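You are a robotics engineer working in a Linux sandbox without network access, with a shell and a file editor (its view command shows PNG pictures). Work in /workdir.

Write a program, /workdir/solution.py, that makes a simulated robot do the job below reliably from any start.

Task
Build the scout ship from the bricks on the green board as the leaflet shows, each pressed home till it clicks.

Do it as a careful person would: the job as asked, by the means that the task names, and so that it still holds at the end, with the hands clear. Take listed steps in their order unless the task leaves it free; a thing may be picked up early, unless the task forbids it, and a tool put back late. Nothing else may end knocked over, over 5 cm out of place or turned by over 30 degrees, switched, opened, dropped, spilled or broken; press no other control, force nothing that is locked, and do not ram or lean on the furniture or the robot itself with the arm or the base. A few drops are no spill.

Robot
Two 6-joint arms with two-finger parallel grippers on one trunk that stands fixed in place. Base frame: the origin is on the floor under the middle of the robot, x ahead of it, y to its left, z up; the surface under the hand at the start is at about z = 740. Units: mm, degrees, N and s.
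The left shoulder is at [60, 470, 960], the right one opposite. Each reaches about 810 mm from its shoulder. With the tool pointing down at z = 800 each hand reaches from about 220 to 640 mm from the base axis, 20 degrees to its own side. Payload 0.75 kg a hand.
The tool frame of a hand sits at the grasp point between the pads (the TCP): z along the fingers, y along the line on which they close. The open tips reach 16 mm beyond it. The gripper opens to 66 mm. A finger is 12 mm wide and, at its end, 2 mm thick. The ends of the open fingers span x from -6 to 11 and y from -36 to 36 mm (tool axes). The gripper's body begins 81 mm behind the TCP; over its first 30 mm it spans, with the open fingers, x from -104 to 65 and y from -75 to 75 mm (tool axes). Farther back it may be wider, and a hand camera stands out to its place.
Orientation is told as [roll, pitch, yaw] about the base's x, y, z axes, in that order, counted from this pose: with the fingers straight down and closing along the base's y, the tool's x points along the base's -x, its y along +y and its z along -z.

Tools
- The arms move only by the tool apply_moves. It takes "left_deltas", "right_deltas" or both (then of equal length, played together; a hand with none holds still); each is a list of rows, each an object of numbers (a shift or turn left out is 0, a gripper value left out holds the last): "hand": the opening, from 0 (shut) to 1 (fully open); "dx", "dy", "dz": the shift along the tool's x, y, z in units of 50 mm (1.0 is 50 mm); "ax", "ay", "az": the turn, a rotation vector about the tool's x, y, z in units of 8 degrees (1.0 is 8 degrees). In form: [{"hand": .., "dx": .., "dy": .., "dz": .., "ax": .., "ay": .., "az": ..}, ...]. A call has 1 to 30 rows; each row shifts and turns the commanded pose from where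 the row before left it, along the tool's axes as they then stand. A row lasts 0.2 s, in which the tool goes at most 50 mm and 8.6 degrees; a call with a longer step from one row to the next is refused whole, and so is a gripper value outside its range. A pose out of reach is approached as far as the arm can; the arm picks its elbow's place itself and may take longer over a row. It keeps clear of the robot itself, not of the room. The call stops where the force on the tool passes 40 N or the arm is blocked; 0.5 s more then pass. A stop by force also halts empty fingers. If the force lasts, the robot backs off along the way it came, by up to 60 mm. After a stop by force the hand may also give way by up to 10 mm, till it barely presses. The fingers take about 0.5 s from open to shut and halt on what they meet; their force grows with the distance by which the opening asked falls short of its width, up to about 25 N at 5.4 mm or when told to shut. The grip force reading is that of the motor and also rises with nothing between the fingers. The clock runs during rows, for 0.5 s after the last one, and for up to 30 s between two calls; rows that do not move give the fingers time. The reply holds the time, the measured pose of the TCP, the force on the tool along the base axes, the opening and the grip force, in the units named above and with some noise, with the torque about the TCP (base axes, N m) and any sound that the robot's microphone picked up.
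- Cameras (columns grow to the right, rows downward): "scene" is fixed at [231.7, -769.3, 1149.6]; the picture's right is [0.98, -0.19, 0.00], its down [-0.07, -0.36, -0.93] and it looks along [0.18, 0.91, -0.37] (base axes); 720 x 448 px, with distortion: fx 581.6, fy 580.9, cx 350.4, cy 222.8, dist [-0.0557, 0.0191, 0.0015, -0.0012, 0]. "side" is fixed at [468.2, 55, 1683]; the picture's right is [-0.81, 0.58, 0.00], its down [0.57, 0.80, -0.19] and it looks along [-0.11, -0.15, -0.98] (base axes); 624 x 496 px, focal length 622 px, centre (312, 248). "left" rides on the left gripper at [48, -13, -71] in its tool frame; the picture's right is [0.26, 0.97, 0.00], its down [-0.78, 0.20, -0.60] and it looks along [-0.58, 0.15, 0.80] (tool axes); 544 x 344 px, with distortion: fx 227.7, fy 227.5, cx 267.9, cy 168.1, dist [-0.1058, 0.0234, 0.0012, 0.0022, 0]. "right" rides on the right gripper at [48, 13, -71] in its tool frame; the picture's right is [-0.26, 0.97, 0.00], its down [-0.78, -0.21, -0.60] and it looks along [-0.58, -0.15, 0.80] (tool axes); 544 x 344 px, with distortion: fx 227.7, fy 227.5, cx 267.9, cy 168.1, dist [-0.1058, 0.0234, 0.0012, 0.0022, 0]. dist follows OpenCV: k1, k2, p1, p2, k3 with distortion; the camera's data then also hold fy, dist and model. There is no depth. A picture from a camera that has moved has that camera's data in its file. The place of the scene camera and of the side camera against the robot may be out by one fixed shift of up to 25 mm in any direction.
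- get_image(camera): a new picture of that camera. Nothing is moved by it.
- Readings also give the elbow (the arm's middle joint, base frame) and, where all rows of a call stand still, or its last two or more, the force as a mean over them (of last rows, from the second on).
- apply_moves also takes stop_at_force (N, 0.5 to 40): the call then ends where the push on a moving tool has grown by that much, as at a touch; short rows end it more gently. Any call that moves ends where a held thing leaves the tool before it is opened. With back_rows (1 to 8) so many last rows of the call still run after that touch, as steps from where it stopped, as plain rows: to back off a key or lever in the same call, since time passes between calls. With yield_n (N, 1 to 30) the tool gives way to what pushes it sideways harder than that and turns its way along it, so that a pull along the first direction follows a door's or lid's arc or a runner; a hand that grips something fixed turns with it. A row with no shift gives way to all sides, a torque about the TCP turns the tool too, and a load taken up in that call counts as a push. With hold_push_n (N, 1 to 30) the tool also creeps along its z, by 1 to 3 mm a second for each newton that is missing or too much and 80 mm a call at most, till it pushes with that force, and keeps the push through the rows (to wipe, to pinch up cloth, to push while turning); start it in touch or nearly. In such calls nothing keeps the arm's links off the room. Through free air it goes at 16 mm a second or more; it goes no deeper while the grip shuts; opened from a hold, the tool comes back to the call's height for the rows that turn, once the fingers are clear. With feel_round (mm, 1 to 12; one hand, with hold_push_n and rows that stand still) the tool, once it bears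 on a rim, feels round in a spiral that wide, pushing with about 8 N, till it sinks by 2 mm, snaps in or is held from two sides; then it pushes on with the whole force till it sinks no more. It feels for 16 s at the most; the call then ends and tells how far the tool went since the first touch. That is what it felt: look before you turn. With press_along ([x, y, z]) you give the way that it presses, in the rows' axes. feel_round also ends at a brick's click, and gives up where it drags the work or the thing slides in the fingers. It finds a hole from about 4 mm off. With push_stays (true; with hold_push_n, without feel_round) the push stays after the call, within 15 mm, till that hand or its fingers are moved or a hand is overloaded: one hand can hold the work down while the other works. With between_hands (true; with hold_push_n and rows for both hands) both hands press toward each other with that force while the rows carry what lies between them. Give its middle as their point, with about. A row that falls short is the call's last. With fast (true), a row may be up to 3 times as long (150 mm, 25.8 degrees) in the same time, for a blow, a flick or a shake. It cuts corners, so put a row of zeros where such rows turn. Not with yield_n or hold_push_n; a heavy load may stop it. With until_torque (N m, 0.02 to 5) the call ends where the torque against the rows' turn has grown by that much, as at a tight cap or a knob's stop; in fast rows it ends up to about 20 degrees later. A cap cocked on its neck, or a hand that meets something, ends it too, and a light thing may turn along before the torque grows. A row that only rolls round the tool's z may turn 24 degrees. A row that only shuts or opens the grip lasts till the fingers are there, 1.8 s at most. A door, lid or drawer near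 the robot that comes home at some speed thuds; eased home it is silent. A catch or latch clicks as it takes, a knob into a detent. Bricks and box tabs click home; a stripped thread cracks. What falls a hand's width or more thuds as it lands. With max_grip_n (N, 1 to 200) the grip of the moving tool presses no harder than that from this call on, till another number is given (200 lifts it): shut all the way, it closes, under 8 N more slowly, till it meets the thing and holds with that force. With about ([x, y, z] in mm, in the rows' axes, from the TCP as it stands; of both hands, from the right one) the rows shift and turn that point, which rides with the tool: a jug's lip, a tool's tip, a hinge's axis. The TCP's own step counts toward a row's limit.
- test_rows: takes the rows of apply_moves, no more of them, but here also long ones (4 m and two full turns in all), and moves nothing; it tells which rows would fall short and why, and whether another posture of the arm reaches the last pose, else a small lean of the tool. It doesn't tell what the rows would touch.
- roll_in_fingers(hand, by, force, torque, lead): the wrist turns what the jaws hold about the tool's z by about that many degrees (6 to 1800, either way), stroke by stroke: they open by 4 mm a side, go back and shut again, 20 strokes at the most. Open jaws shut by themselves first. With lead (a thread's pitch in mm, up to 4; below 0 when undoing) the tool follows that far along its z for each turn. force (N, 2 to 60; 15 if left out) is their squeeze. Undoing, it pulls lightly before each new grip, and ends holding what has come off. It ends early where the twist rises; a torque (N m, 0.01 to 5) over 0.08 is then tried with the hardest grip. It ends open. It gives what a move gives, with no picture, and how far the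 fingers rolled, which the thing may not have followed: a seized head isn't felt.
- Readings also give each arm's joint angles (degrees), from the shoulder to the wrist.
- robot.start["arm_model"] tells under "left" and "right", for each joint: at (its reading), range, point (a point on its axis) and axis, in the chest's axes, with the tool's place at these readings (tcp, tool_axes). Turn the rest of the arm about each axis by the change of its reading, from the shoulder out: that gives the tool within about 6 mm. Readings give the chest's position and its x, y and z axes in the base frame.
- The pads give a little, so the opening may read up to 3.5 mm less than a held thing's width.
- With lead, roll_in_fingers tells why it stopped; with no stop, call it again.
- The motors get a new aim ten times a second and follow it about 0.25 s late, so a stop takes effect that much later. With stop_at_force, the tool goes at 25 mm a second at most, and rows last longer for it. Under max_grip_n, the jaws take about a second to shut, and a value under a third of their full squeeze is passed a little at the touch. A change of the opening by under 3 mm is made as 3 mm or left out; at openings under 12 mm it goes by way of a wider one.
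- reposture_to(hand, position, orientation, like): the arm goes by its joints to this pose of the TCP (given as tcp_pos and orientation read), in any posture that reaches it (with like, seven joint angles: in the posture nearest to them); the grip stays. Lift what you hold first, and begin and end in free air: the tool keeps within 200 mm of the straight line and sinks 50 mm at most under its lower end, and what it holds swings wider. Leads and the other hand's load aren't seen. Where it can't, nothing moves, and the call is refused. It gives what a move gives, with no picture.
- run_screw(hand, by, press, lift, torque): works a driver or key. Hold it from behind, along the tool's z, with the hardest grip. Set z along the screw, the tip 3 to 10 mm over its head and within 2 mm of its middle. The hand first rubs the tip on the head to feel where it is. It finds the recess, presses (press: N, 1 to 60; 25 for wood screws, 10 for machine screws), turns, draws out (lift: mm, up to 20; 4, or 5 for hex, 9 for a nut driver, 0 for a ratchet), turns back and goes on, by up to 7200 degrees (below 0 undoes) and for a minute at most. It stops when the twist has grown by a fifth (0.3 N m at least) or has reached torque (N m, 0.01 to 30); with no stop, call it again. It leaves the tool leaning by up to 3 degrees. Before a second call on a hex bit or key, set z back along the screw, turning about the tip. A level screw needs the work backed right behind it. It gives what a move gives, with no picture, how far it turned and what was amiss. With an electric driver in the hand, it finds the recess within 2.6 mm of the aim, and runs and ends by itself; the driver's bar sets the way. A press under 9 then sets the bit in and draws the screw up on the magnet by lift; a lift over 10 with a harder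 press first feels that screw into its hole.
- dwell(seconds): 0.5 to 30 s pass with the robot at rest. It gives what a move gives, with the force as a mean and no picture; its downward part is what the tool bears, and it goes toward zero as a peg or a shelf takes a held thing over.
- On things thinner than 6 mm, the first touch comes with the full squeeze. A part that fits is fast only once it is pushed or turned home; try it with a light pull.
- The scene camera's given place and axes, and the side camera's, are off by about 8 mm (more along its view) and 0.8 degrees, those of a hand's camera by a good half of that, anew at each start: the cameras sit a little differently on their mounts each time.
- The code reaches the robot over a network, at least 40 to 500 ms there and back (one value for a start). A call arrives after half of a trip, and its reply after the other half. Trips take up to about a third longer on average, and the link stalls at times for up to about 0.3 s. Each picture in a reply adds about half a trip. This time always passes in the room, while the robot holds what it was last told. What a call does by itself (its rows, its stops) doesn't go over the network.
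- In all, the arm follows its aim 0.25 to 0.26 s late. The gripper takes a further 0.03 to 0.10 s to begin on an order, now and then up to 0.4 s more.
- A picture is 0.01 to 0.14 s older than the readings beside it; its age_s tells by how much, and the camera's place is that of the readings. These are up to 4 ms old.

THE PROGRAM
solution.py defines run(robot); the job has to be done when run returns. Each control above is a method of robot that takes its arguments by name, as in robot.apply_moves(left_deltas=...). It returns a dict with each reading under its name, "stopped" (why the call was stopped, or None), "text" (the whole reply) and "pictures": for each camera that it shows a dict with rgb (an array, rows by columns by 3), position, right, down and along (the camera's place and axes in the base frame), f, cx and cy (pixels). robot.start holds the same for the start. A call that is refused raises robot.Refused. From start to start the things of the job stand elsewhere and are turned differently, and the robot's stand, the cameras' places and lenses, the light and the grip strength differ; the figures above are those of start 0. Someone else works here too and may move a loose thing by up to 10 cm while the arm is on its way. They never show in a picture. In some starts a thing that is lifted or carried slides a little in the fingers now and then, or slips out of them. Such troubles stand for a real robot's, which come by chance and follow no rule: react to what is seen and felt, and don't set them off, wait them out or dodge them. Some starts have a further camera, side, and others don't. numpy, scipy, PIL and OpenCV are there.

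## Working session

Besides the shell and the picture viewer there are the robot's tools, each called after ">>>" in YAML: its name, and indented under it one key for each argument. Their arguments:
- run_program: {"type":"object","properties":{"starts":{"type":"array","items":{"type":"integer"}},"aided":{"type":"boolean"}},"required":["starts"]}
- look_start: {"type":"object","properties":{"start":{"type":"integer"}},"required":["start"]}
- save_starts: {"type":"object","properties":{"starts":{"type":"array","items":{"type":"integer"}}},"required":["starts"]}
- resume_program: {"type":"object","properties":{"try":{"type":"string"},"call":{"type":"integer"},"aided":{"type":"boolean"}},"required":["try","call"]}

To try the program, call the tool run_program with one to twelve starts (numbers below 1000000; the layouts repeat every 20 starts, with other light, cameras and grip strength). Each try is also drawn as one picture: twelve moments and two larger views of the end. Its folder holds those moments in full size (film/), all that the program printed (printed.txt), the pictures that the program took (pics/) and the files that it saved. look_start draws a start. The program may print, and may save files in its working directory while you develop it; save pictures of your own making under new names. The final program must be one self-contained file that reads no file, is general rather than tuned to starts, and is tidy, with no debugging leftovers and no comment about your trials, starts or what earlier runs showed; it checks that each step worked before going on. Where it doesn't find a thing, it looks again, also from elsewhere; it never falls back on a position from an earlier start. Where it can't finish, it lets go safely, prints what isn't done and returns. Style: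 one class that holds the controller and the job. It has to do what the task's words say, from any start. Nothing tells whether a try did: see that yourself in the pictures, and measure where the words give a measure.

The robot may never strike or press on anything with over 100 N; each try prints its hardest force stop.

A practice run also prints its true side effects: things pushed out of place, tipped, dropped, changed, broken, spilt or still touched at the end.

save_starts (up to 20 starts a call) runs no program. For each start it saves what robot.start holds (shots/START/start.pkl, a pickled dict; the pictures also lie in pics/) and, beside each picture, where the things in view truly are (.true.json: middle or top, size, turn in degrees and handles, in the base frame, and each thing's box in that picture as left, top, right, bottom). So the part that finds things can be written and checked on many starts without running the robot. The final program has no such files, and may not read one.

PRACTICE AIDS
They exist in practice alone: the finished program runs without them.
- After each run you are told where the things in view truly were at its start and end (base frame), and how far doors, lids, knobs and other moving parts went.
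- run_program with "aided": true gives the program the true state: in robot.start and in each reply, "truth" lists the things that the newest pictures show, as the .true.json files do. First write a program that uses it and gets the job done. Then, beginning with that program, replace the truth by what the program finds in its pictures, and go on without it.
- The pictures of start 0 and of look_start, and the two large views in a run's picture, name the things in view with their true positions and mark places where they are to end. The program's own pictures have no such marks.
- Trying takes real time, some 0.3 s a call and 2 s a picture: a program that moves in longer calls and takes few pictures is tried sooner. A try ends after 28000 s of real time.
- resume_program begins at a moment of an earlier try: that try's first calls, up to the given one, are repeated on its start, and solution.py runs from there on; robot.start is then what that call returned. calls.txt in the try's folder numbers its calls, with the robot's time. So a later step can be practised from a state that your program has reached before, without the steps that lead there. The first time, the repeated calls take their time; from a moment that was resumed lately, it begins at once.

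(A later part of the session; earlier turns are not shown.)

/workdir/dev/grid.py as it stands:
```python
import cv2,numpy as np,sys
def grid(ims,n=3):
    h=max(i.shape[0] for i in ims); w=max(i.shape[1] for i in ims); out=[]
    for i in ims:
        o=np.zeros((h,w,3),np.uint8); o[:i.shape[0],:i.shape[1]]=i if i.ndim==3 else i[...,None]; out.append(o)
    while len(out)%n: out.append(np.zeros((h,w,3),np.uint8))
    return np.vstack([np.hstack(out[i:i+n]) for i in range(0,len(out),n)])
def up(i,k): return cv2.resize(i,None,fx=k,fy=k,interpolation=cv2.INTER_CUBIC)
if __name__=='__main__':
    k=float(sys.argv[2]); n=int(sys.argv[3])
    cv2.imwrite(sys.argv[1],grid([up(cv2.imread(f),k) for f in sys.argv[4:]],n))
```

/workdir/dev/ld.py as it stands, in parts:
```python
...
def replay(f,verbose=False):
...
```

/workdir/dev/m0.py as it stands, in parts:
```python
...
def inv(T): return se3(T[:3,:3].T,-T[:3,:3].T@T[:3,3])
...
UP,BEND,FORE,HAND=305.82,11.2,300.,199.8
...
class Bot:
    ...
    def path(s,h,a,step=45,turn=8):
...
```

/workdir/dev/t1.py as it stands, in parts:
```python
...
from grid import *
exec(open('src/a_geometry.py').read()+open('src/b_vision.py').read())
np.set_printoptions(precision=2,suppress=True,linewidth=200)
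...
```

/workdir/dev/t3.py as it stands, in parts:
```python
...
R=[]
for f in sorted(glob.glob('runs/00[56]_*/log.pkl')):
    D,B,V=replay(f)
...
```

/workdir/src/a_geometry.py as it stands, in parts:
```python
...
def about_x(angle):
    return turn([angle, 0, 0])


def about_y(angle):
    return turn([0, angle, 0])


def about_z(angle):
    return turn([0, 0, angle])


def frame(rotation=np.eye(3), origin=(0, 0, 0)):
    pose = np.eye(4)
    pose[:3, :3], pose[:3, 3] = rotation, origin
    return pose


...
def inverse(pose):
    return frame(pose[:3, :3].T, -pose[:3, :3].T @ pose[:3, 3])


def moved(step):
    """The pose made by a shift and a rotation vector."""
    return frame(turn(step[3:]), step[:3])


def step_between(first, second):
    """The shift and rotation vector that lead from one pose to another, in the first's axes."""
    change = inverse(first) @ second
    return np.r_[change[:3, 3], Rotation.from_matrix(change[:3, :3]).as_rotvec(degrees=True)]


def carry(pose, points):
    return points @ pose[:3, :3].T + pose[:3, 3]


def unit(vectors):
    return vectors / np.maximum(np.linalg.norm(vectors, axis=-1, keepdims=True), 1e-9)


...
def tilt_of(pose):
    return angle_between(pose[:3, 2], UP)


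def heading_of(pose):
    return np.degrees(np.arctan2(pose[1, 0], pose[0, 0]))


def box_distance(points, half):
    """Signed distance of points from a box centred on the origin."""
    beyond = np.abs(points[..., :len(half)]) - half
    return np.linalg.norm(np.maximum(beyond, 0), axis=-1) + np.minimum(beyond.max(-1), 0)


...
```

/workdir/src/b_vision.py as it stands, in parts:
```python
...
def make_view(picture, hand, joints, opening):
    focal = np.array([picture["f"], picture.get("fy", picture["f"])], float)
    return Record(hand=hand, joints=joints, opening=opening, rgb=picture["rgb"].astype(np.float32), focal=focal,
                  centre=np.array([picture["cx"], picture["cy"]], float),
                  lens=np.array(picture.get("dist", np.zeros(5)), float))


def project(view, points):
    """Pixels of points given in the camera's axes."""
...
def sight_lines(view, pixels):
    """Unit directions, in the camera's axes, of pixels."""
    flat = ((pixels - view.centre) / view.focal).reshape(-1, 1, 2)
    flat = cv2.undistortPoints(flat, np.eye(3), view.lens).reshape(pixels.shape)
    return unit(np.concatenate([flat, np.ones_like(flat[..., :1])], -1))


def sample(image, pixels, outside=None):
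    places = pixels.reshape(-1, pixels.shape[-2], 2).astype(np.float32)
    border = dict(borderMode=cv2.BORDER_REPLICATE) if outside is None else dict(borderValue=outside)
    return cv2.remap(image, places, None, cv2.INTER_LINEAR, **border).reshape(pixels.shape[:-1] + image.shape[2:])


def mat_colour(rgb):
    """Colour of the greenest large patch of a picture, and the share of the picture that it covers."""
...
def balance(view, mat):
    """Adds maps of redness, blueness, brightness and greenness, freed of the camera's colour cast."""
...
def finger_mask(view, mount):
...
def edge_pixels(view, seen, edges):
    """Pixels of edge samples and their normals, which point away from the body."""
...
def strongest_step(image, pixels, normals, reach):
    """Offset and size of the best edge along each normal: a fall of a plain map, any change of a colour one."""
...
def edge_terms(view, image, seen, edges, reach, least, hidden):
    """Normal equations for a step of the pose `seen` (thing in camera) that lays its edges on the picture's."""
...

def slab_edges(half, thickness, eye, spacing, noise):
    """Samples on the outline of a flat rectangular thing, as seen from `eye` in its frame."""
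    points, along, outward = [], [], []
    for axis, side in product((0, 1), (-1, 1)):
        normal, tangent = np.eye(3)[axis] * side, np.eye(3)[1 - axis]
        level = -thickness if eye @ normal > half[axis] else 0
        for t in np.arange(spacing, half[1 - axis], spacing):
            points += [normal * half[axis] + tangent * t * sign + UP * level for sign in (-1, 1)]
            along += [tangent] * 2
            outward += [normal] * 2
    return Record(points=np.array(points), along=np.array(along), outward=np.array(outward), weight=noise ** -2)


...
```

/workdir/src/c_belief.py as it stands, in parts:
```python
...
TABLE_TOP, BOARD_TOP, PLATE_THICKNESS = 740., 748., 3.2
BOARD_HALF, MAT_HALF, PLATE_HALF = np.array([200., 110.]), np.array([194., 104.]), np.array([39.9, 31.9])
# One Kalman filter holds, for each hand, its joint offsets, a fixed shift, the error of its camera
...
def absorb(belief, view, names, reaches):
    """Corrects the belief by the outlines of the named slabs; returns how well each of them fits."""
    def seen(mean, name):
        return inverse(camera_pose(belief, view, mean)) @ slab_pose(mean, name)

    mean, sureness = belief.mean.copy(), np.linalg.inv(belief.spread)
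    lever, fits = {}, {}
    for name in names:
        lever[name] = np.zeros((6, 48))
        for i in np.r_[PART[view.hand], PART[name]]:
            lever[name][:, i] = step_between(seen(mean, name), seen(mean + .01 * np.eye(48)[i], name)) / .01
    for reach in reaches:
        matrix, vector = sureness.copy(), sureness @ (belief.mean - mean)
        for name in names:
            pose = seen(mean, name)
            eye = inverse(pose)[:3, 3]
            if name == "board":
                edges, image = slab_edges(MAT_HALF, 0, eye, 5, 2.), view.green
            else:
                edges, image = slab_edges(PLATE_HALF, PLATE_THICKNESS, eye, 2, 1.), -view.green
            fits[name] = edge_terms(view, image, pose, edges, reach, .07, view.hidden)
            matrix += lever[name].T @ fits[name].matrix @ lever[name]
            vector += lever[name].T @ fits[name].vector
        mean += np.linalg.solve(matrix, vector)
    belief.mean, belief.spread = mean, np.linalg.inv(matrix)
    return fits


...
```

View /workdir/view/a.png

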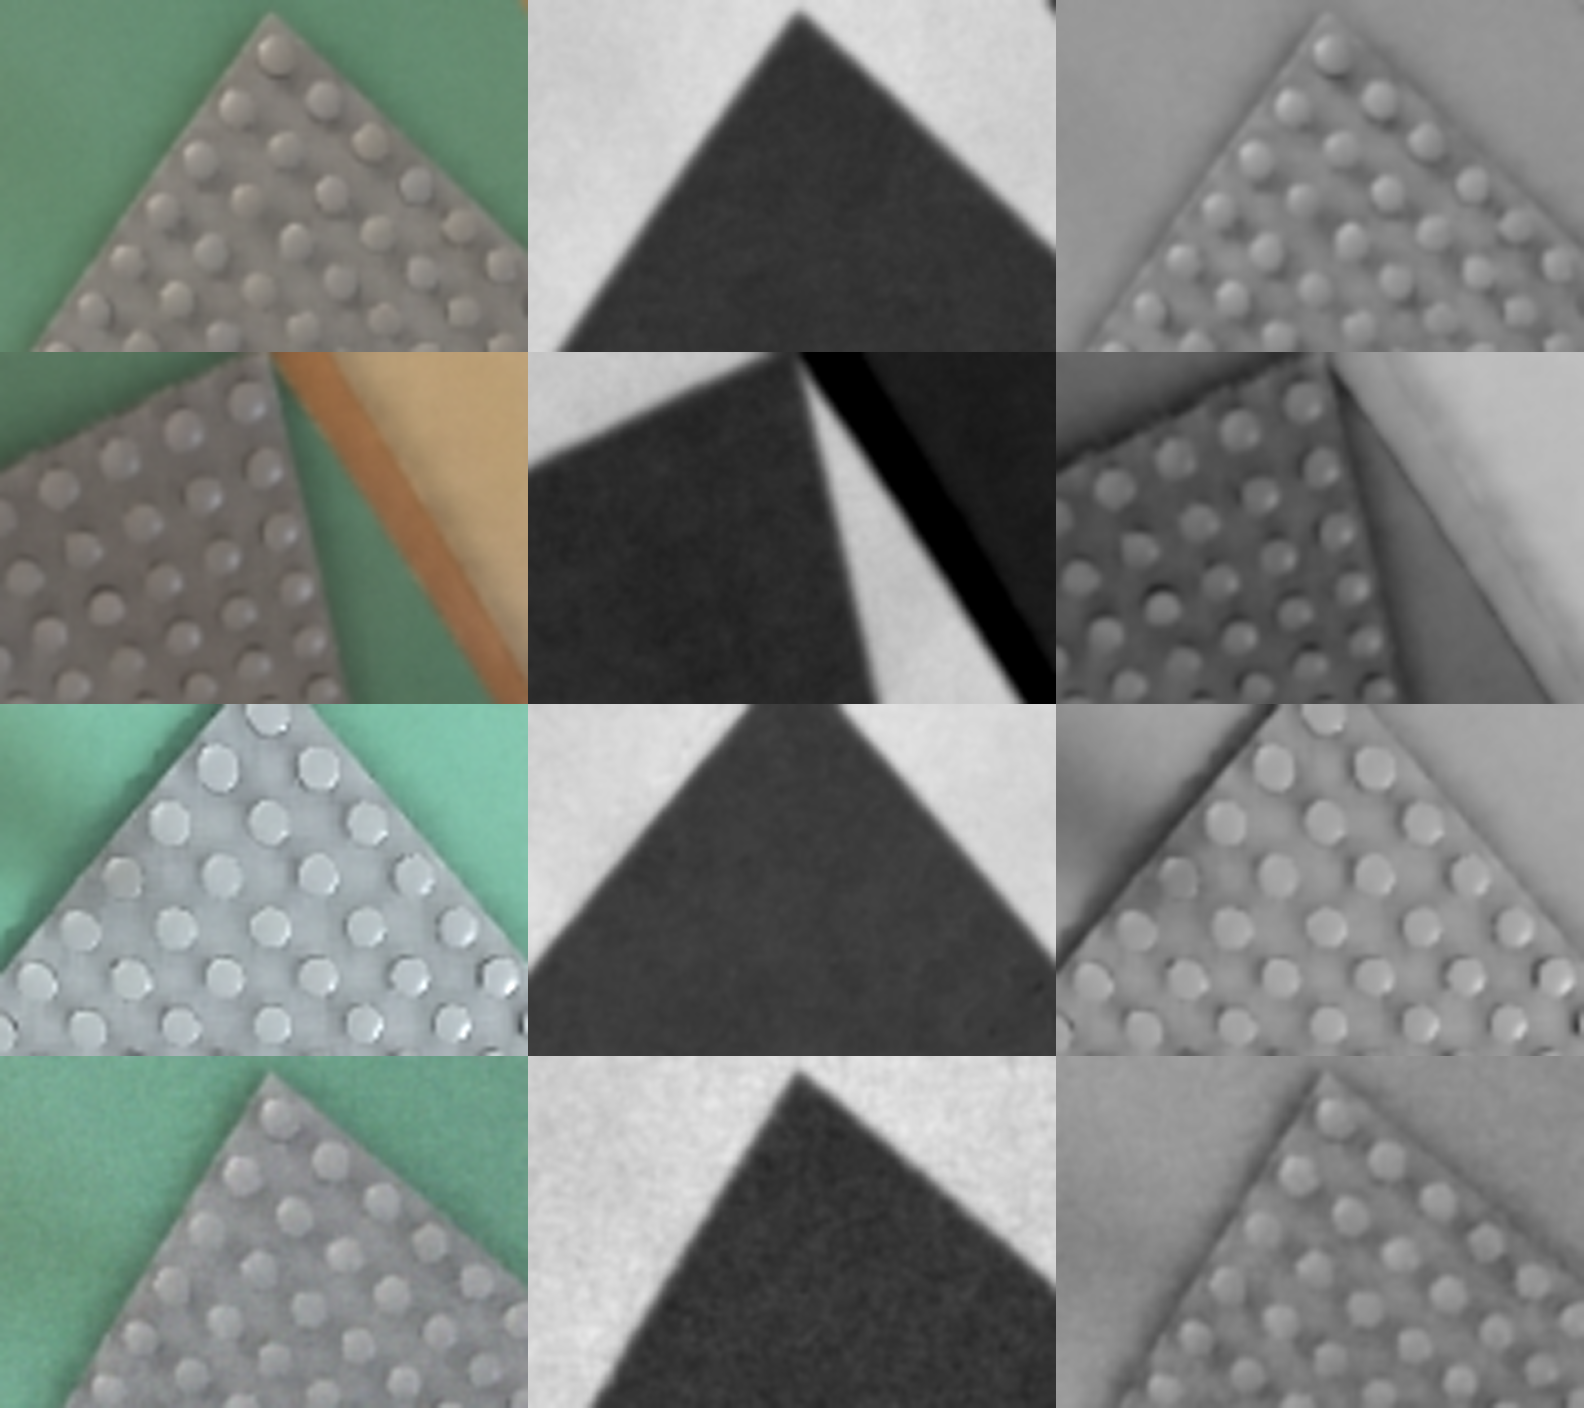

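```bash
cd /workdir; python3 - <<'E'
import re
p='src/b_vision.py'; s=open(p).read()
s=s.replace('centre=np.array([picture["cx"], picture["cy"]], float),','centre=np.array([picture["cx"], picture["cy"]], float) - .5,')
s=s.replace('def slab_edges(half, thickness, eye, spacing, noise):','def slab_edges(half, levels, eye, spacing, noise):')
s=s.replace('''"""Samples on the outline of a flat rectangular thing, as seen from `eye` in its frame."""''','''"""Samples on the outline of a flat rectangle; `levels` are its heights on the sides away from and toward `eye`."""''')
s=s.replace('level = -thickness if eye @ normal > half[axis] else 0','level = levels[int(eye @ normal > half[axis])]')
open(p,'w').write(s)
p='src/c_belief.py'; s=open(p).read()
s=s.replace('np.array([194., 104.]), np.array([39.9, 31.9])','np.array([194., 103.9]), np.array([40., 32.])')
s=s.replace('slab_edges(MAT_HALF, 0, eye','slab_edges(MAT_HALF, (0, 0), eye').replace('slab_edges(PLATE_HALF, PLATE_THICKNESS, eye','slab_edges(PLATE_HALF, (.4, -1.2), eye')
open(p,'w').write(s)
E
cat > src/d_bricks.py <<'E'
# ---------------------------------------------------------------- bricks

HEIGHT, LIP, WALL, STUD_RADIUS, STUD_HEIGHT = 9.6, 1.7, 1.4, 2.4, 1.7
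MIDDLE = np.array([0, 0, HEIGHT / 2])


def make_shape(length, sloped=False):
    """A brick two studs wide: its faces, samples on its edges, its studs and the turns that leave it alike."""
    half = np.array([4 * length - .1, 7.9])
    front = [(half[0], LIP), (0, HEIGHT)] if sloped else [(half[0], HEIGHT)]
    profile = np.array([(-half[0], 0), (half[0], 0), *front, (-half[0], HEIGHT)])
    count = len(profile)
    rings = [np.insert(profile, 1, side * half[1], axis=1) for side in (-1, 1)]
    sides = np.roll(rings[0], -1, 0) - rings[0]
    normals = np.vstack([unit(np.cross([0, 1, 0], sides)), [[0, -1, 0], [0, 1, 0]]])
    lines = [(rings[0][i], rings[1][i], (i - 1) % count, i) for i in range(count)]
    lines += [(rings[k][i], rings[k][(i + 1) % count], i, count + k) for k in (0, 1) for i in range(count)]
    samples = []
    for first, last, *faces in lines:
        pieces = int(np.ceil(np.linalg.norm(last - first) / 2))
        samples += [(first + (last - first) * (i + .5) / pieces, (last - first) / pieces, faces) for i in range(pieces)]
    points, spans, faces = map(np.array, zip(*samples))
    studs = np.array([(x, y) for x in np.arange(4 - 4 * length, 0 if sloped else 4 * length, 8.) for y in (-4, 4)])
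    spokes = np.array([about_z(angle)[:, 0] for angle in range(0, 360, 45)] * len(studs))
    rims = np.repeat(np.c_[studs, np.full(len(studs), HEIGHT + STUD_HEIGHT)], 8, 0) + STUD_RADIUS * spokes
    corners = np.vstack(rings)
    return Record(half=half, sloped=sloped, normals=normals, offsets=(corners @ normals.T).max(0), corners=corners,
                  points=points, spans=spans, faces=faces, studs=studs, rims=rims, spokes=spokes,
                  hull=np.vstack([corners, rims]), radius=np.hypot(*half),
                  tubes=np.array([(x, 0) for x in np.arange(8 - 4 * length, 4 * length, 8.)]),
                  alike=[0] if sloped else [0, 90, 180, 270] if length == 2 else [0, 180])


SHAPES = {"2x2": make_shape(2), "2x3": make_shape(3), "2x4": make_shape(4), "slope": make_shape(2, sloped=True)}


def colour_score(view, colour):
    """Above 0 where a pixel has this colour; it is sure from 1 on."""
    red, blue, bright = view.red, view.blue, view.bright
    margins = {
        "red": lambda: [(red + blue - .25) / .1, (.25 - blue) / .1, (blue + .42) / .1],
        "orange": lambda: [(red - .48) / .07, (-blue - .35) / .1],
        "yellow": lambda: [(-blue - .62) / .1, (.5 - red) / .07],
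        "blue": lambda: [(blue - .12) / .1, (.06 - red) / .1],
        "purple": lambda: [(blue - .2) / .1, (red - .12) / .1],
        "white": lambda: [(blue + .16) / .05, (.12 - blue) / .05, (red + .17) / .07, (.14 - red) / .05, bright / .15],
        "black": lambda: [(-.7 - bright) / .25, (.3 - np.abs(blue)) / .1, (.3 - red) / .1, (.2 - view.green) / .07],
        "ground": lambda: [np.maximum(np.minimum((view.green - .17) / .05, (.02 - blue) / .07),
                                      np.min([(-blue - .14) / .05, (blue + .62) / .1, (.44 - red) / .07], 0))],
    }
    return np.clip(np.min(margins[colour](), 0), -1, 1)


def evidence(view, colour):
    """+1 where the picture shows this colour, -1 where it shows the ground, 0 where it can't tell."""
    own = colour_score(view, colour)
    against = np.maximum(colour_score(view, "ground"), .15)
    return (np.where(own > -1, np.maximum(own, 0) + np.minimum(own, 0) * against, -against)
            * (1 - view.hidden)).astype(np.float32)


def cast(shape, eye, lines):
    """For sight lines from `eye` (brick frame): the face that each meets (-1: none) and where."""
    closing = lines @ shape.normals.T
    closing[np.abs(closing) < 1e-9] = 1e-9
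    reach = (shape.offsets - shape.normals @ eye) / closing
    entering = np.where(closing < 0, reach, -np.inf)
    hit = entering.max(1) < np.where(closing > 0, reach, np.inf).min(1)
    return np.where(hit, entering.argmax(1), -1), eye + lines * np.maximum(entering.max(1), 0)[:, None]


def through_studs(shape, eye, lines, radius=STUD_RADIUS):
    """For sight lines: whether each passes through a stud, and whether it enters by the stud's top."""
    rise = np.where(np.abs(lines[:, 2:]) < 1e-6, 1e-6, lines[:, 2:])
    top, foot = ((eye + lines * (level - eye[2]) / rise)[:, None, :2] - shape.studs
                 for level in (HEIGHT + STUD_HEIGHT, HEIGHT))
    span = foot - top
    share = np.clip(-(top * span).sum(-1) / np.maximum((span * span).sum(-1), 1e-9), 0, 1)
    return ((np.linalg.norm(top + share[..., None] * span, axis=-1) < radius).any(1),
            (np.linalg.norm(top, axis=-1) < radius).any(1) & (eye[2] > HEIGHT))


def brick_edges(shape, eye, creases):
    """Samples on a brick's outline as seen from `eye`, with or without the creases inside it."""
    facing = (shape.normals @ eye > shape.offsets)[shape.faces]
    outline = facing[:, 0] != facing[:, 1]
    keep = (facing.any(1) if creases else outline) & ~through_studs(shape, eye, unit(shape.points - eye))[0]
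    lines = unit(shape.rims - eye)
    proud = (cast(shape, eye, lines)[0] < 0) & ~through_studs(shape, eye, lines, STUD_RADIUS - .1)[0] | \
        (cast(shape, eye, lines)[0] < 0) & (shape.spokes @ (MIDDLE - eye) * (eye[2] - HEIGHT) > 0)
    return Record(points=np.vstack([shape.points[keep], shape.rims[proud]]),
                  along=np.vstack([unit(shape.spans[keep]), np.cross(UP, shape.spokes[proud])]),
                  outward=np.vstack([shape.normals[shape.faces[keep]].sum(1), shape.spokes[proud] + UP]),
                  weight=np.r_[np.where(outline[keep], 1., .3), np.full(proud.sum(), .3)])


def patches(shape, eye, lines):
    """For sight lines: a number for each evenly lit part of the brick that they meet, -1 where they miss it."""
    face, points = cast(shape, eye, lines)
    part = face.copy()
    hollow = (face == 0) & (box_distance(points, shape.half - WALL) < 0)
    tube = np.linalg.norm(points[:, None, :2] - shape.tubes, axis=-1).min(1)
    part[hollow & (np.abs(tube - 2.83) > .45)] = 8
    studded, on_top = through_studs(shape, eye, lines)
    studded &= (face < 0) | (eye[2] > HEIGHT)
    part[studded] = np.where(on_top[studded], 9, 10)
    return part


def make_sighting(view, camera, colour, centre, radius):
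    """The part of a picture round a point of the table, made ready for fitting a brick of this colour."""
    point = carry(inverse(camera), centre)
    pixel, size = project(view, point), view.focal[0] * radius / max(point[2], 40)
    low = np.clip(pixel - size, 0, view.rgb.shape[1::-1]).astype(int)
    high = np.clip(pixel + size + 1, 0, view.rgb.shape[1::-1]).astype(int)
    pixels = np.stack(np.meshgrid(*map(np.arange, low, high)), -1).reshape(-1, 2)
    proof = evidence(view, colour)
    smooth = cv2.GaussianBlur(view.rgb, (0, 0), .5)
    at = pixels[:, 1], pixels[:, 0]
    return Record(view=view, camera=camera, evidence=proof, smooth=smooth, pixels=pixels, votes=proof[at],
                  lines=sight_lines(view, pixels.astype(float)) if len(pixels) else np.zeros((0, 3)),
                  tones=np.log(smooth[at] + 25), free=view.hidden[at] < .5, scale=view.focal[0] / max(point[2], 40))


def blob_pixel(sighting):
    """The middle of the strongest patch of the wanted colour, or None."""
    mask = np.zeros(sighting.evidence.shape, np.uint8)
    mask[sighting.pixels[:, 1], sighting.pixels[:, 0]] = sighting.votes > .3
    count, _, stats, middles = cv2.connectedComponentsWithStats(cv2.morphologyEx(mask, cv2.MORPH_OPEN, np.ones((3, 3))))
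    if count < 2 or stats[1:, cv2.CC_STAT_AREA].max() < 40 * sighting.scale ** 2:
        return None
    return middles[1 + stats[1:, cv2.CC_STAT_AREA].argmax()]


def attitudes(shape):
    """Rotations that cover all the ways a brick can lie, about 20 degrees apart."""
    ups = [UP * sign for sign in (1, -1)]
    for tilt, count in ((22, 8), (45, 12), (68, 16), (90, 16), (112, 16), (135, 12), (158, 8)):
        ups += [about_z(360 * i / count) @ about_y(tilt)[:, 2] for i in range(count // len(shape.alike))]
    leans = [Rotation.align_vectors(UP, up)[0].as_matrix() for up in ups]
    return np.array([about_z(heading) @ lean for lean in leans for heading in range(0, 360, 15)])


def rough_poses(shape, sightings, centre, count):
    """The likeliest unlike poses of a brick whose middle lies near `centre`."""
    turns = attitudes(shape)
    points, spans, faces = shape.points[::2], 2 * shape.spans[::2], shape.faces[::2]
    score = np.zeros(len(turns))
    for sighting in sightings:
        view, to_camera = sighting.view, inverse(sighting.camera)
        middle = carry(to_camera, centre)
        flatten = (project(view, middle + to_camera[:3, :3].T) - project(view, middle)).T @ turns
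        pixels, steps = (np.einsum("hij,kj->hki", flatten, v) for v in (points - MIDDLE, spans))
        facing = ((sighting.camera[:3, 3] - centre) @ turns @ shape.normals.T > 0)[:, faces]
        outline = facing[..., 0] != facing[..., 1]
        normals = steps[..., ::-1] * [1, -1]
        normals *= np.sign((normals * pixels).sum(-1, keepdims=True))
        slopes = np.stack([cv2.Sobel(sighting.smooth, -1, 1, 0), cv2.Sobel(sighting.smooth, -1, 0, 1)], -1) / 8
        pad = 110
        blob = blob_pixel(sighting)
        origin = tuple(map(float, np.round(project(view, middle) if blob is None else blob)))
        size = (2 * pad + 1,) * 2
        summed = cv2.getRectSubPix(sighting.evidence, size, origin).cumsum(1)
        ridges = []
        for k in range(8):
            change = np.linalg.norm(slopes @ about_z(22.5 * k)[:2, 0].astype(np.float32), axis=-1)
            ridges.append(cv2.getRectSubPix(cv2.GaussianBlur(change / (change + 8), (0, 0), 1), size, origin))
        ridges = np.array(ridges)
        slot = np.round(np.degrees(np.arctan2(normals[..., 1], normals[..., 0])) / 22.5).astype(int) % 8
        length = np.linalg.norm(steps, axis=-1) * np.where(outline, 1, .5) * facing.any(-1)
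        x, y = np.moveaxis(np.clip(np.round(pixels).astype(int), 12 - pad, pad - 12) + pad, -1, 0)
        area = normals[..., 0] * outline
        slides = np.round(np.array([-2.1, -1.4, -.7, 0, .7, 1.4, 2.1]) * sighting.scale).astype(int)
        score += np.max([(summed[y + j, x + i] * area + 3 * (ridges[slot, y + j, x + i] - .3) * length).sum(1)
                         for i, j in product(slides, slides)], 0) / sighting.scale ** 2
    poses = []
    for best in np.argsort(-score):
        pose = frame(turns[best], centre - turns[best] @ MIDDLE)
        if all(turn_between(shape, pose, other) > 28 for other in poses):
            poses.append(pose)
        if len(poses) == count:
            break
    return poses


def turn_between(shape, first, second):
    traces = [np.trace((first[:3, :3] @ about_z(angle)).T @ second[:3, :3]) for angle in shape.alike]
    return np.degrees(np.arccos(np.clip((max(traces) - 1) / 2, -1, 1)))


def brick_terms(shape, sighting, seen, reach):
    """Edge terms of a brick: from afar by its colour's outline, from near by all its edges."""
    close = reach <= 2
    edges = brick_edges(shape, inverse(seen)[:3, 3], close)
    image, least = (sighting.smooth, 9) if close else (sighting.evidence, .3)
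    return edge_terms(sighting.view, image, seen, edges, reach, least, sighting.view.hidden)


def refine(shape, sightings, pose, prior=None, reaches=(7, 5, 4, 3, 2, 2, 1.5)):
    """The brick's pose that best fits the pictures, each trusted to a fraction of a mm and the last most.

    A prior is a pose and a matrix that weighs the step to it.
    """
    for reach in reaches:
        matrix, vector = np.diag(np.repeat([3., 12.], 3) ** -2.), np.zeros(6)
        for sighting in sightings:
            terms = brick_terms(shape, sighting, inverse(sighting.camera) @ pose, reach)
            doubt = np.diag(np.repeat([.05 if sighting is sightings[-1] else .3, .2], 3) ** 2)
            soften = np.linalg.inv(np.eye(6) + terms.matrix @ doubt)
            matrix, vector = matrix + soften @ terms.matrix, vector + soften @ terms.vector
        if prior is not None:
            matrix, vector = matrix + prior[1], vector + prior[1] @ step_between(pose, prior[0])
        pose = pose @ moved(np.linalg.solve(matrix, vector))
    return pose


def likeness(shape, sighting, seen):
    """How well a brick at this pose explains a picture, in square mm of its outline."""
    eye = inverse(seen)[:3, 3]
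    part = patches(shape, eye, sighting.lines @ seen[:3, :3])
    score = sighting.votes[part >= 0].sum()
    for number in np.unique(part[part >= 0]):
        tones = sighting.tones[(part == number) & sighting.free]
        if len(tones):
            uneven = np.square(tones - np.median(tones, 0)).mean(1)
            score -= .7 * (uneven / (uneven + (.25 if number in (8, 10) else .1) ** 2)).sum()
            score -= .15 * len(tones) * (number in (8, 10))
    edges = brick_edges(shape, eye, True)
    pixels, normals = edge_pixels(sighting.view, seen, edges)
    offsets, strength = strongest_step(sighting.smooth, pixels, normals, 1.5)
    support = strength / (strength + 12) * np.exp(-offsets ** 2) - .3
    support *= edges.weight * (sample(sighting.view.hidden, pixels[None], 1)[0] < .5)
    return score / sighting.scale ** 2 + 3 * support.sum()


def fit_brick(shape, sightings, centre):
    """Poses that a brick near `centre` may have, each with its mean likeness, the best first."""
    poses = []
    for pose in rough_poses(shape, sightings, centre, 8):
        pose = refine(shape, sightings, pose)
        options = [pose] if shape.sloped else [pose, pose @ frame(about_x(180), 2 * MIDDLE)]
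        poses += [p for p in options if all(turn_between(shape, p, other) > 4 for other in poses)]
    ranked = [(np.mean([likeness(shape, s, inverse(s.camera) @ pose) for s in sightings]), pose) for pose in poses]
    return sorted(ranked, key=lambda entry: -entry[0])


def crossing(sightings, level):
    """The point that the colour blobs of the pictures show, near this height; None if there is no blob."""
    matrix, vector, count = np.diag([1e-6, 1e-6, .02]), np.array([0, 0, .02 * level]), 0
    for sighting in sightings:
        pixel = blob_pixel(sighting)
        if pixel is not None:
            line = sighting.camera[:3, :3] @ sight_lines(sighting.view, pixel)
            across = np.eye(3) - np.outer(line, line)
            matrix, vector, count = matrix + across, vector + across @ sighting.camera[:3, 3], count + 1
    return np.linalg.solve(matrix, vector) if count else None

E
cat > dev/t5.py <<'E'
from ld import *
import os
def kind(n): return n.split()[0], 'slope' if 'slope' in n else {'two-by-four':'2x4','two-by-three':'2x3','two-by-two':'2x2'}[n.split()[1]]
def draw(sg,shape,pose,k=2.2,half=45):
    v=sg.view; seen=inverse(sg.camera)@pose; u=project(v,carry(seen,MIDDLE)).astype(int); u=np.clip(u,0,[543,343])
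    im=up(cv2.copyMakeBorder(v.rgb.astype(np.uint8),60,60,60,60,0)[u[1]+60-half:u[1]+60+half,u[0]+60-half:u[0]+60+half,::-1],k).copy()
    e=brick_edges(shape,inverse(seen)[:3,3],True); P=np.vstack([e.points,np.c_[shape.studs,np.full(len(shape.studs),11.3)]])
    for i,p in enumerate(project(v,carry(seen,P))): cv2.circle(im,tuple(np.round((p-u+half+.5)*k-.5).astype(int)),1 if i<len(e.points) else 2,(255,0,255) if i<len(e.points) else (255,255,0),-1)
    return im
def cases():
    if os.path.exists('dev/cases.pkl'): return pickle.load(open('dev/cases.pkl','rb'))
    out=[]
    for f in sorted(glob.glob('runs/00[56]_*/log.pkl')):
        D,B,V=replay(f); W=[v for v in V if 'centre' in v.e]
        for i in range(0,len(W),3):
            vs=W[i:i+3]; e=vs[1].e
            t=[[t for t in v.e['truth'] if t['name']==e['what'] and np.linalg.norm(np.array(t['centre'])-e['centre'])<3] for v in vs]
            if all(t): out.append(dict(f=f,t=t[0][0],vs=[dict(pic=v.e['pic'],q=v.joints,w=v.opening,h=v.hand,pose=v.pose,mount=v.mount,mat=mat_colour([x for x in V if x.hand==v.hand][0].rgb)[0]) for v in vs]))
    pickle.dump(out,open('dev/cases.pkl','wb')); return out
def views(c):
    out=[]
    for d in c['vs']:
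        v=make_view(d['pic'],d['h'],d['q'],d['w']); balance(v,d['mat']); v.hidden=finger_mask(v,d['mount']); v.pose=d['pose']; out.append(v)
    return out
if __name__=='__main__':
    ims=[];bad=[]
    C=cases(); sel=[int(a) for a in sys.argv[1:]] or range(len(C))
    for i in sel:
        c=C[i]; t=c['t']; col,k=kind(t['name']); sh=SHAPES[k]; vs=views(c)[:2]; t0=time.time()
        S=[make_sighting(v,v.pose,col,np.array(t['centre']),sh.radius+10) for v in vs]
        p=crossing(S,t['centre'][2])
        if p is None: print(i,'no blob',t['name']); continue
        R=fit_brick(sh,S,p); s,P=R[0]; nxt=[(x,turn_between(sh,P,Q)) for x,Q in R if turn_between(sh,P,Q)>20]
        dy=(heading_of(P)-t['yaw']+180/len(sh.alike))%(360/len(sh.alike))-180/len(sh.alike)
        flag=abs(tilt_of(P)-t.get('tilt',0))>6 or(abs(dy)>5 and t.get('tilt',0)<50)
        print(i,c['f'][5:17],col,k,'tilt',t.get('tilt',0),round(tilt_of(P),1),'dyaw',round(dy,1),'dp',carry(P,UP*5.65)-t['centre'],'low',round(carry(P,sh.hull)[:,2].min(),1),'s',round(s),'gap',np.array([s-nxt[0][0],nxt[0][1]]).round() if nxt else None,round(time.time()-t0,1),'BAD'*bool(flag))
        if flag or len(sys.argv)>1: ims+=[draw(x,sh,P) for x in S]
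    if ims: cv2.imwrite('view/a.png',grid(ims[:48],8))
E
time python3 dev/t5.py
```

```text
0 005_start0/l black slope tilt 0 44.9 dyaw 84.2 dp [-4.98  4.85 -2.73] low 741.0 s 156 gap [ 10. 170.] 0.5 BAD
1 005_start0/l white 2x4 tilt 0 9.0 dyaw -0.0 dp [-6.82  3.14  0.46] low 747.6 s 531 gap [ 15. 180.] 0.8 BAD
2 005_start0/l red slope tilt 0 177.2 dyaw -179.7 dp [-6.63  2.99 -5.79] low 742.6 s 185 gap [ 30. 146.] 0.5 BAD
3 005_start0/l orange slope tilt 0 2.6 dyaw -1.1 dp [-7.8   2.24 -0.45] low 747.4 s 200 gap [46. 43.] 0.5 
4 005_start0/l blue slope tilt 0 9.2 dyaw -179.7 dp [-7.79  2.28  1.06] low 748.0 s 190 gap [ 16. 174.] 0.5 BAD
5 005_start0/l white 2x3 tilt 0 3.1 dyaw -0.4 dp [-2.58  1.53  0.13] low 747.9 s 386 gap [ 15. 180.] 0.6 
6 005_start0/l yellow 2x2 tilt 25 153.3 dyaw -1.5 dp [-0.49  1.9  -1.83] low 738.2 s 223 gap [  7. 180.] 0.5 BAD
7 005_start0/l blue slope tilt 0 178.0 dyaw -178.2 dp [-0.21  0.11 -5.28] low 734.9 s 198 gap [  0. 174.] 0.5 BAD
8 005_start1/l black slope tilt 0 56.7 dyaw 100.9 dp [-2.15  0.94 -3.87] low 739.7 s 115 gap [10. 92.] 0.5 BAD
9 005_start1/l orange slope tilt 0 4.9 dyaw 93.7 dp [-3.82  1.36 -0.15] low 747.3 s 169 gap [ 15. 122.] 0.5 BAD
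10 005_start1/l red slope tilt 0 141.4 dyaw 174.1 dp [-3.73  1.52 -3.78] low 746.4 s 218 gap [ 3. 97.] 0.5 BAD
11 005_start1/l blue slope tilt 0 4.8 dyaw -0.9 dp [-3.89  1.7  -0.49] low 747.2 s 240 gap [67. 26.] 0.5 
12 005_start1/l white 2x4 tilt 90 93.4 dyaw -0.5 dp [-3.68  0.86 -0.98] low 738.1 s 356 gap [ 37. 180.] 0.8 
13 005_start1/l white 2x3 tilt 0 5.5 dyaw -0.5 dp [-4.08  1.51 -0.25] low 746.8 s 395 gap [  8. 180.] 0.6 
14 005_start1/l yellow 2x2 tilt 18 160.9 dyaw 0.1 dp [ 1.68 -1.66 -2.31] low 743.0 s 200 gap [  5. 180.] 0.5 BAD
15 005_start1/l blue slope tilt 0 49.0 dyaw 97.6 dp [ 2.71 -1.28 -7.4 ] low 728.0 s 163 gap [18. 97.] 0.5 BAD
16 005_start2/l white 2x4 tilt 0 0.5 dyaw 0.6 dp [4.38 1.09 0.23] low 748.5 s 526 gap [ 35. 180.] 0.8 
17 005_start2/l white 2x3 tilt 0 22.5 dyaw -5.3 dp [4.95 1.27 0.98] low 744.3 s 342 gap [ 13. 180.] 0.7 BAD
18 005_start2/l orange slope tilt 0 66.6 dyaw 164.3 dp [ 4.5   1.26 -0.78] low 742.7 s 181 gap [ 10. 173.] 0.5 BAD
19 005_start2/l red slope tilt 0 151.7 dyaw -176.6 dp [ 5.52  0.91 -3.41] low 746.2 s 194 gap [  2. 178.] 0.5 BAD
20 005_start2/l blue slope tilt 0 48.4 dyaw 179.8 dp [ 3.93 -0.45 -0.02] low 744.1 s 209 gap [ 23. 153.] 0.5 BAD
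21 005_start2/l yellow 2x2 tilt 180 177.5 dyaw 0.5 dp [ 3.84 -1.03 -0.46] low 739.6 s 114 gap [ 34. 180.] 0.5 
22 005_start2/l blue slope tilt 0 2.6 dyaw 0.1 dp [ 3.31 -0.96 -0.21] low 739.7 s 269 gap [ 66. 177.] 0.5 
23 006_start10/ white 2x3 tilt 0 3.3 dyaw -0.7 dp [ 4.44 -0.11  1.  ] low 748.6 s 423 gap [ 25. 180.] 0.6 
24 006_start10/ white 2x4 tilt 0 7.5 dyaw -0.4 dp [ 4.8  -0.72 -0.15] low 746.7 s 484 gap [ 22. 180.] 0.8 BAD
25 006_start10/ orange slope tilt 0 136.8 dyaw -2.4 dp [ 3.29 -0.14 -2.32] low 748.5 s 124 gap [ 10. 175.] 0.5 BAD
26 006_start10/ black slope tilt 0 71.1 dyaw 63.2 dp [ 5.8  -1.75  1.62] low 744.2 s 29 gap [ 1. 96.] 0.5 BAD
27 006_start10/ red slope tilt 0 4.6 dyaw -0.4 dp [ 4.31 -0.76  0.01] low 747.6 s 225 gap [66. 32.] 0.5 
28 006_start10/ blue slope tilt 0 2.3 dyaw 0.5 dp [ 4.1  -0.68  0.37] low 748.3 s 164 gap [ 79. 157.] 0.5 
29 006_start10/ yellow 2x2 tilt 90 92.5 dyaw -10.3 dp [ 3.59  1.91 -0.93] low 738.9 s 162 gap [  6. 180.] 0.5 
30 006_start10/ blue slope tilt 0 159.6 dyaw -180.0 dp [ 3.84  0.63 -8.33] low 730.3 s 176 gap [  7. 169.] 0.5 BAD
31 006_start14/ white 2x4 tilt 0 6.3 dyaw 1.6 dp [ 2.49 -0.51 -1.28] low 745.3 s 431 gap [ 11. 172.] 0.8 BAD
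32 006_start14/ red slope tilt 0 0.7 dyaw -0.0 dp [ 1.93 -0.19 -0.54] low 747.7 s 271 gap [ 63. 180.] 0.5 
33 006_start14/ blue slope tilt 0 1.7 dyaw 0.5 dp [ 0.93 -1.06  0.23] low 748.3 s 276 gap [ 66. 179.] 0.5 
34 006_start14/ orange slope tilt 0 176.4 dyaw 178.9 dp [ 2.09 -1.78 -4.88] low 743.1 s 143 gap [  0. 158.] 0.5 BAD
35 006_start14/ black slope tilt 0 60.6 dyaw -173.4 dp [ 1.4   0.41 -1.06] low 742.8 s 127 gap [18. 84.] 0.5 BAD
36 006_start14/ white 2x3 tilt 21 20.1 dyaw -0.3 dp [ 1.46 -0.77  0.53] low 740.3 s 381 gap [ 20. 180.] 0.6 
37 006_start14/ blue slope tilt 140 20.9 dyaw -1.7 dp [ 0.69 -1.35  0.98] low 735.7 s 164 gap [ 18. 160.] 0.5 BAD
38 006_start14/ yellow 2x2 tilt 18 162.8 dyaw 0.5 dp [-4.59  2.53 -2.32] low 744.2 s 184 gap [  0. 180.] 0.4 BAD
39 006_start16/ white 2x4 tilt 0 0.1 dyaw -0.2 dp [ 4.91  0.59 -0.2 ] low 748.1 s 560 gap [ 30. 180.] 0.7 
40 006_start16/ red slope tilt 0 131.3 dyaw 0.3 dp [ 1.86 -2.52 -2.6 ] low 748.1 s 186 gap [ 14. 165.] 0.5 BAD
41 006_start16/ blue slope tilt 0 46.1 dyaw 178.4 dp [ 2.75 -2.87 -0.12] low 744.0 s 197 gap [17. 93.] 0.5 BAD
42 006_start16/ orange slope tilt 0 127.9 dyaw -3.6 dp [ 2.48 -2.89 -2.9 ] low 747.0 s 162 gap [ 40. 172.] 0.5 BAD
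43 006_start16/ black slope tilt 0 48.5 dyaw 77.8 dp [ 3.84 -1.15 -0.52] low 742.4 s 144 gap [ 12. 167.] 0.5 BAD
44 006_start16/ blue slope tilt 0 2.9 dyaw -1.5 dp [ 3.66 -2.39  0.6 ] low 748.6 s 259 gap [ 34. 180.] 0.5 
45 006_start16/ yellow 2x2 tilt 0 178.7 dyaw -1.0 dp [ 3.58 -2.09 -1.79] low 738.4 s 170 gap [  5. 180.] 0.5 BAD
46 006_start3/l white 2x4 tilt 0 0.9 dyaw 0.4 dp [-2.98  1.53  0.1 ] low 748.3 s 546 gap [ 40. 180.] 0.8 
47 006_start3/l white 2x3 tilt 32 31.3 dyaw 0.3 dp [-3.    1.5   0.46] low 740.1 s 430 gap [ 22. 180.] 0.6 
48 006_start3/l blue slope tilt 0 0.9 dyaw 0.5 dp [-2.9   1.55 -0.46] low 747.7 s 278 gap [81. 29.] 0.5 
49 006_start3/l orange slope tilt 0 169.8 dyaw 179.4 dp [ 1.08  1.66 -9.08] low 738.5 s 110 gap [15. 75.] 0.5 BAD
50 006_start3/l red slope tilt 0 129.9 dyaw -2.0 dp [-2.73  1.83 -2.25] low 748.0 s 201 gap [ 31. 179.] 0.5 BAD
51 006_start3/l black slope tilt 0 108.4 dyaw 48.3 dp [ 1.88  6.27 -2.14] low 743.4 s -22 gap [ 13. 158.] 0.5 BAD
52 006_start3/l blue slope tilt 0 176.2 dyaw -179.7 dp [-0.94  0.21 -6.68] low 741.6 s 183 gap [18. 85.] 0.5 BAD
53 006_start3/l yellow 2x2 tilt 0 1.1 dyaw 0.9 dp [-1.9   1.82 -0.68] low 747.5 s 215 gap [  2. 180.] 0.6 
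54 006_start4/l blue slope tilt 0 137.2 dyaw -2.1 dp [-3.78 -0.83 -2.58] low 748.3 s 201 gap [ 7. 91.] 0.5 BAD
55 006_start4/l white 2x3 tilt 28 147.3 dyaw -1.1 dp [-1.86 -0.36 -2.62] low 737.8 s 357 gap [  1. 119.] 0.7 BAD
56 006_start4/l red slope tilt 0 49.9 dyaw -176.3 dp [-1.77 -0.95 -1.12] low 742.6 s 180 gap [12. 90.] 0.5 BAD
57 006_start4/l black slope tilt 0 64.3 dyaw -169.8 dp [-1.09 -0.27 -1.07] low 742.7 s 132 gap [ 13. 160.] 0.5 BAD
58 006_start4/l orange slope tilt 0 167.6 dyaw -2.0 dp [-1.12 -0.69 -4.35] low 742.4 s 143 gap [  0. 128.] 0.5 BAD
59 006_start4/l blue slope tilt 0 44.5 dyaw -173.7 dp [-0.77 -2.39  0.83] low 736.5 s 164 gap [17. 55.] 0.5 BAD
60 006_start4/l yellow 2x2 tilt 0 177.2 dyaw -0.1 dp [ 0.32 -1.16 -2.85] low 737.1 s 207 gap [ 17. 180.] 0.5 BAD
61 006_start5/l white 2x4 tilt 0 14.8 dyaw -0.3 dp [-2.15  2.79 -0.99] low 745.4 s 483 gap [ 21. 180.] 0.8 BAD
62 006_start5/l red slope tilt 0 2.3 dyaw 0.2 dp [-0.33  2.21 -0.66] low 747.3 s 269 gap [ 60. 178.] 0.6 
63 006_start5/l orange slope tilt 0 6.1 dyaw 2.4 dp [-0.11  2.57 -1.12] low 746.4 s 203 gap [48. 36.] 0.5 BAD
64 006_start5/l blue slope tilt 0 167.6 dyaw -179.8 dp [-0.49  1.54 -2.76] low 746.0 s 178 gap [  1. 151.] 0.6 BAD
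65 006_start5/l black slope tilt 0 62.4 dyaw 162.3 dp [ 0.52  2.71 -3.98] low 738.8 s 125 gap [ 24. 174.] 0.5 BAD
66 006_start5/l yellow 2x2 tilt 0 179.2 dyaw 0.2 dp [-0.02  1.96 -2.95] low 737.3 s 227 gap [  0. 180.] 0.5 BAD
67 006_start5/l blue slope tilt 0 132.3 dyaw 4.0 dp [-2.07  2.75 -2.46] low 748.0 s 198 gap [11. 47.] 0.5 BAD
68 006_start6/l red slope tilt 0 176.6 dyaw -179.9 dp [-2.3  -3.85 -5.93] low 742.5 s 188 gap [14. 89.] 0.5 BAD
69 006_start6/l white 2x4 tilt 0 0.5 dyaw -0.6 dp [-2.07 -2.03  0.23] low 748.4 s 554 gap [ 22. 180.] 0.7 
70 006_start6/l blue slope tilt 0 2.5 dyaw -179.9 dp [-1.42 -3.11 -1.32] low 746.6 s 217 gap [  0. 179.] 0.5 BAD
71 006_start6/l white 2x3 tilt 28 27.6 dyaw 0.2 dp [-1.98 -1.83 -0.2 ] low 740.2 s 440 gap [ 21. 180.] 0.7 
72 006_start6/l orange slope tilt 0 133.5 dyaw -2.7 dp [-2.61 -1.29 -4.71] low 745.9 s 161 gap [ 26. 180.] 0.5 BAD
73 006_start6/l black slope tilt 0 59.8 dyaw -166.2 dp [-2.24 -1.43 -2.01] low 741.1 s 131 gap [18. 79.] 0.5 BAD
74 006_start6/l blue slope tilt 20 13.1 dyaw 178.9 dp [-2.12 -3.39  0.12] low 741.7 s 177 gap [  0. 138.] 0.5 BAD
75 006_start6/l yellow 2x2 tilt 0 178.2 dyaw -0.2 dp [-2.94 -1.17 -2.48] low 737.6 s 212 gap [  9. 180.] 0.5 BAD
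76 006_start7/l white 2x4 tilt 0 0.6 dyaw -0.9 dp [ 3.46 -2.3   0.01] low 748.2 s 564 gap [ 44. 180.] 0.9 
77 006_start7/l red slope tilt 0 42.5 dyaw -174.0 dp [ 3.79 -3.05 -2.02] low 741.7 s 179 gap [  7. 162.] 0.5 BAD
78 006_start7/l orange slope tilt 0 133.0 dyaw -4.8 dp [ 4.6  -2.97 -4.78] low 745.7 s 107 gap [  4. 178.] 0.5 BAD
79 006_start7/l black slope tilt 33 82.1 dyaw 0.1 dp [ 5.99 -0.94 -5.28] low 736.0 s 85 gap [  4. 102.] 0.6 BAD
80 006_start7/l white 2x3 tilt 36 34.0 dyaw -0.8 dp [ 4.61 -1.75  0.77] low 740.8 s 433 gap [ 19. 180.] 0.7 
81 006_start7/l yellow 2x2 tilt 0 175.7 dyaw 0.4 dp [ 2.01 -0.82 -2.56] low 737.2 s 174 gap [  8. 180.] 0.6 BAD
82 006_start7/l blue slope tilt 0 2.2 dyaw -0.5 dp [ 0.6  -1.29  0.03] low 740.0 s 260 gap [ 33. 179.] 0.5 
83 006_start8/l white 2x4 tilt 0 0.9 dyaw 0.3 dp [-1.22  3.35 -0.23] low 747.9 s 494 gap [ 31. 180.] 0.7 
84 006_start8/l red slope tilt 0 1.2 dyaw 0.9 dp [-1.24  3.44 -0.58] low 747.6 s 257 gap [ 28. 179.] 0.5 
85 006_start8/l black slope tilt 90 110.4 dyaw 129.6 dp [-0.04  1.03  1.97] low 741.2 s 27 gap [ 1. 82.] 0.5 BAD
86 006_start8/l orange slope tilt 0 53.0 dyaw 110.4 dp [-0.86  2.04 -3.19] low 739.6 s 141 gap [  7. 175.] 0.5 BAD
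87 006_start8/l blue slope tilt 0 135.3 dyaw 0.2 dp [-3.27  3.65 -2.49] low 748.6 s 184 gap [13. 92.] 0.5 BAD
88 006_start8/l white 2x3 tilt 0 2.5 dyaw 0.5 dp [-2.48  3.45 -0.1 ] low 747.9 s 396 gap [ 21. 180.] 0.7 
89 006_start8/l yellow 2x2 tilt 24 21.0 dyaw -0.7 dp [ 2.78  0.53 -0.22] low 740.5 s 253 gap [  6. 180.] 0.5 
90 006_start8/l blue slope tilt 0 42.9 dyaw -179.9 dp [ 3.92  0.32 -1.52] low 734.8 s 194 gap [  6. 180.] 0.5 BAD
real	1m21.631s
user	1m20.836s
sys	0m1.324s
```

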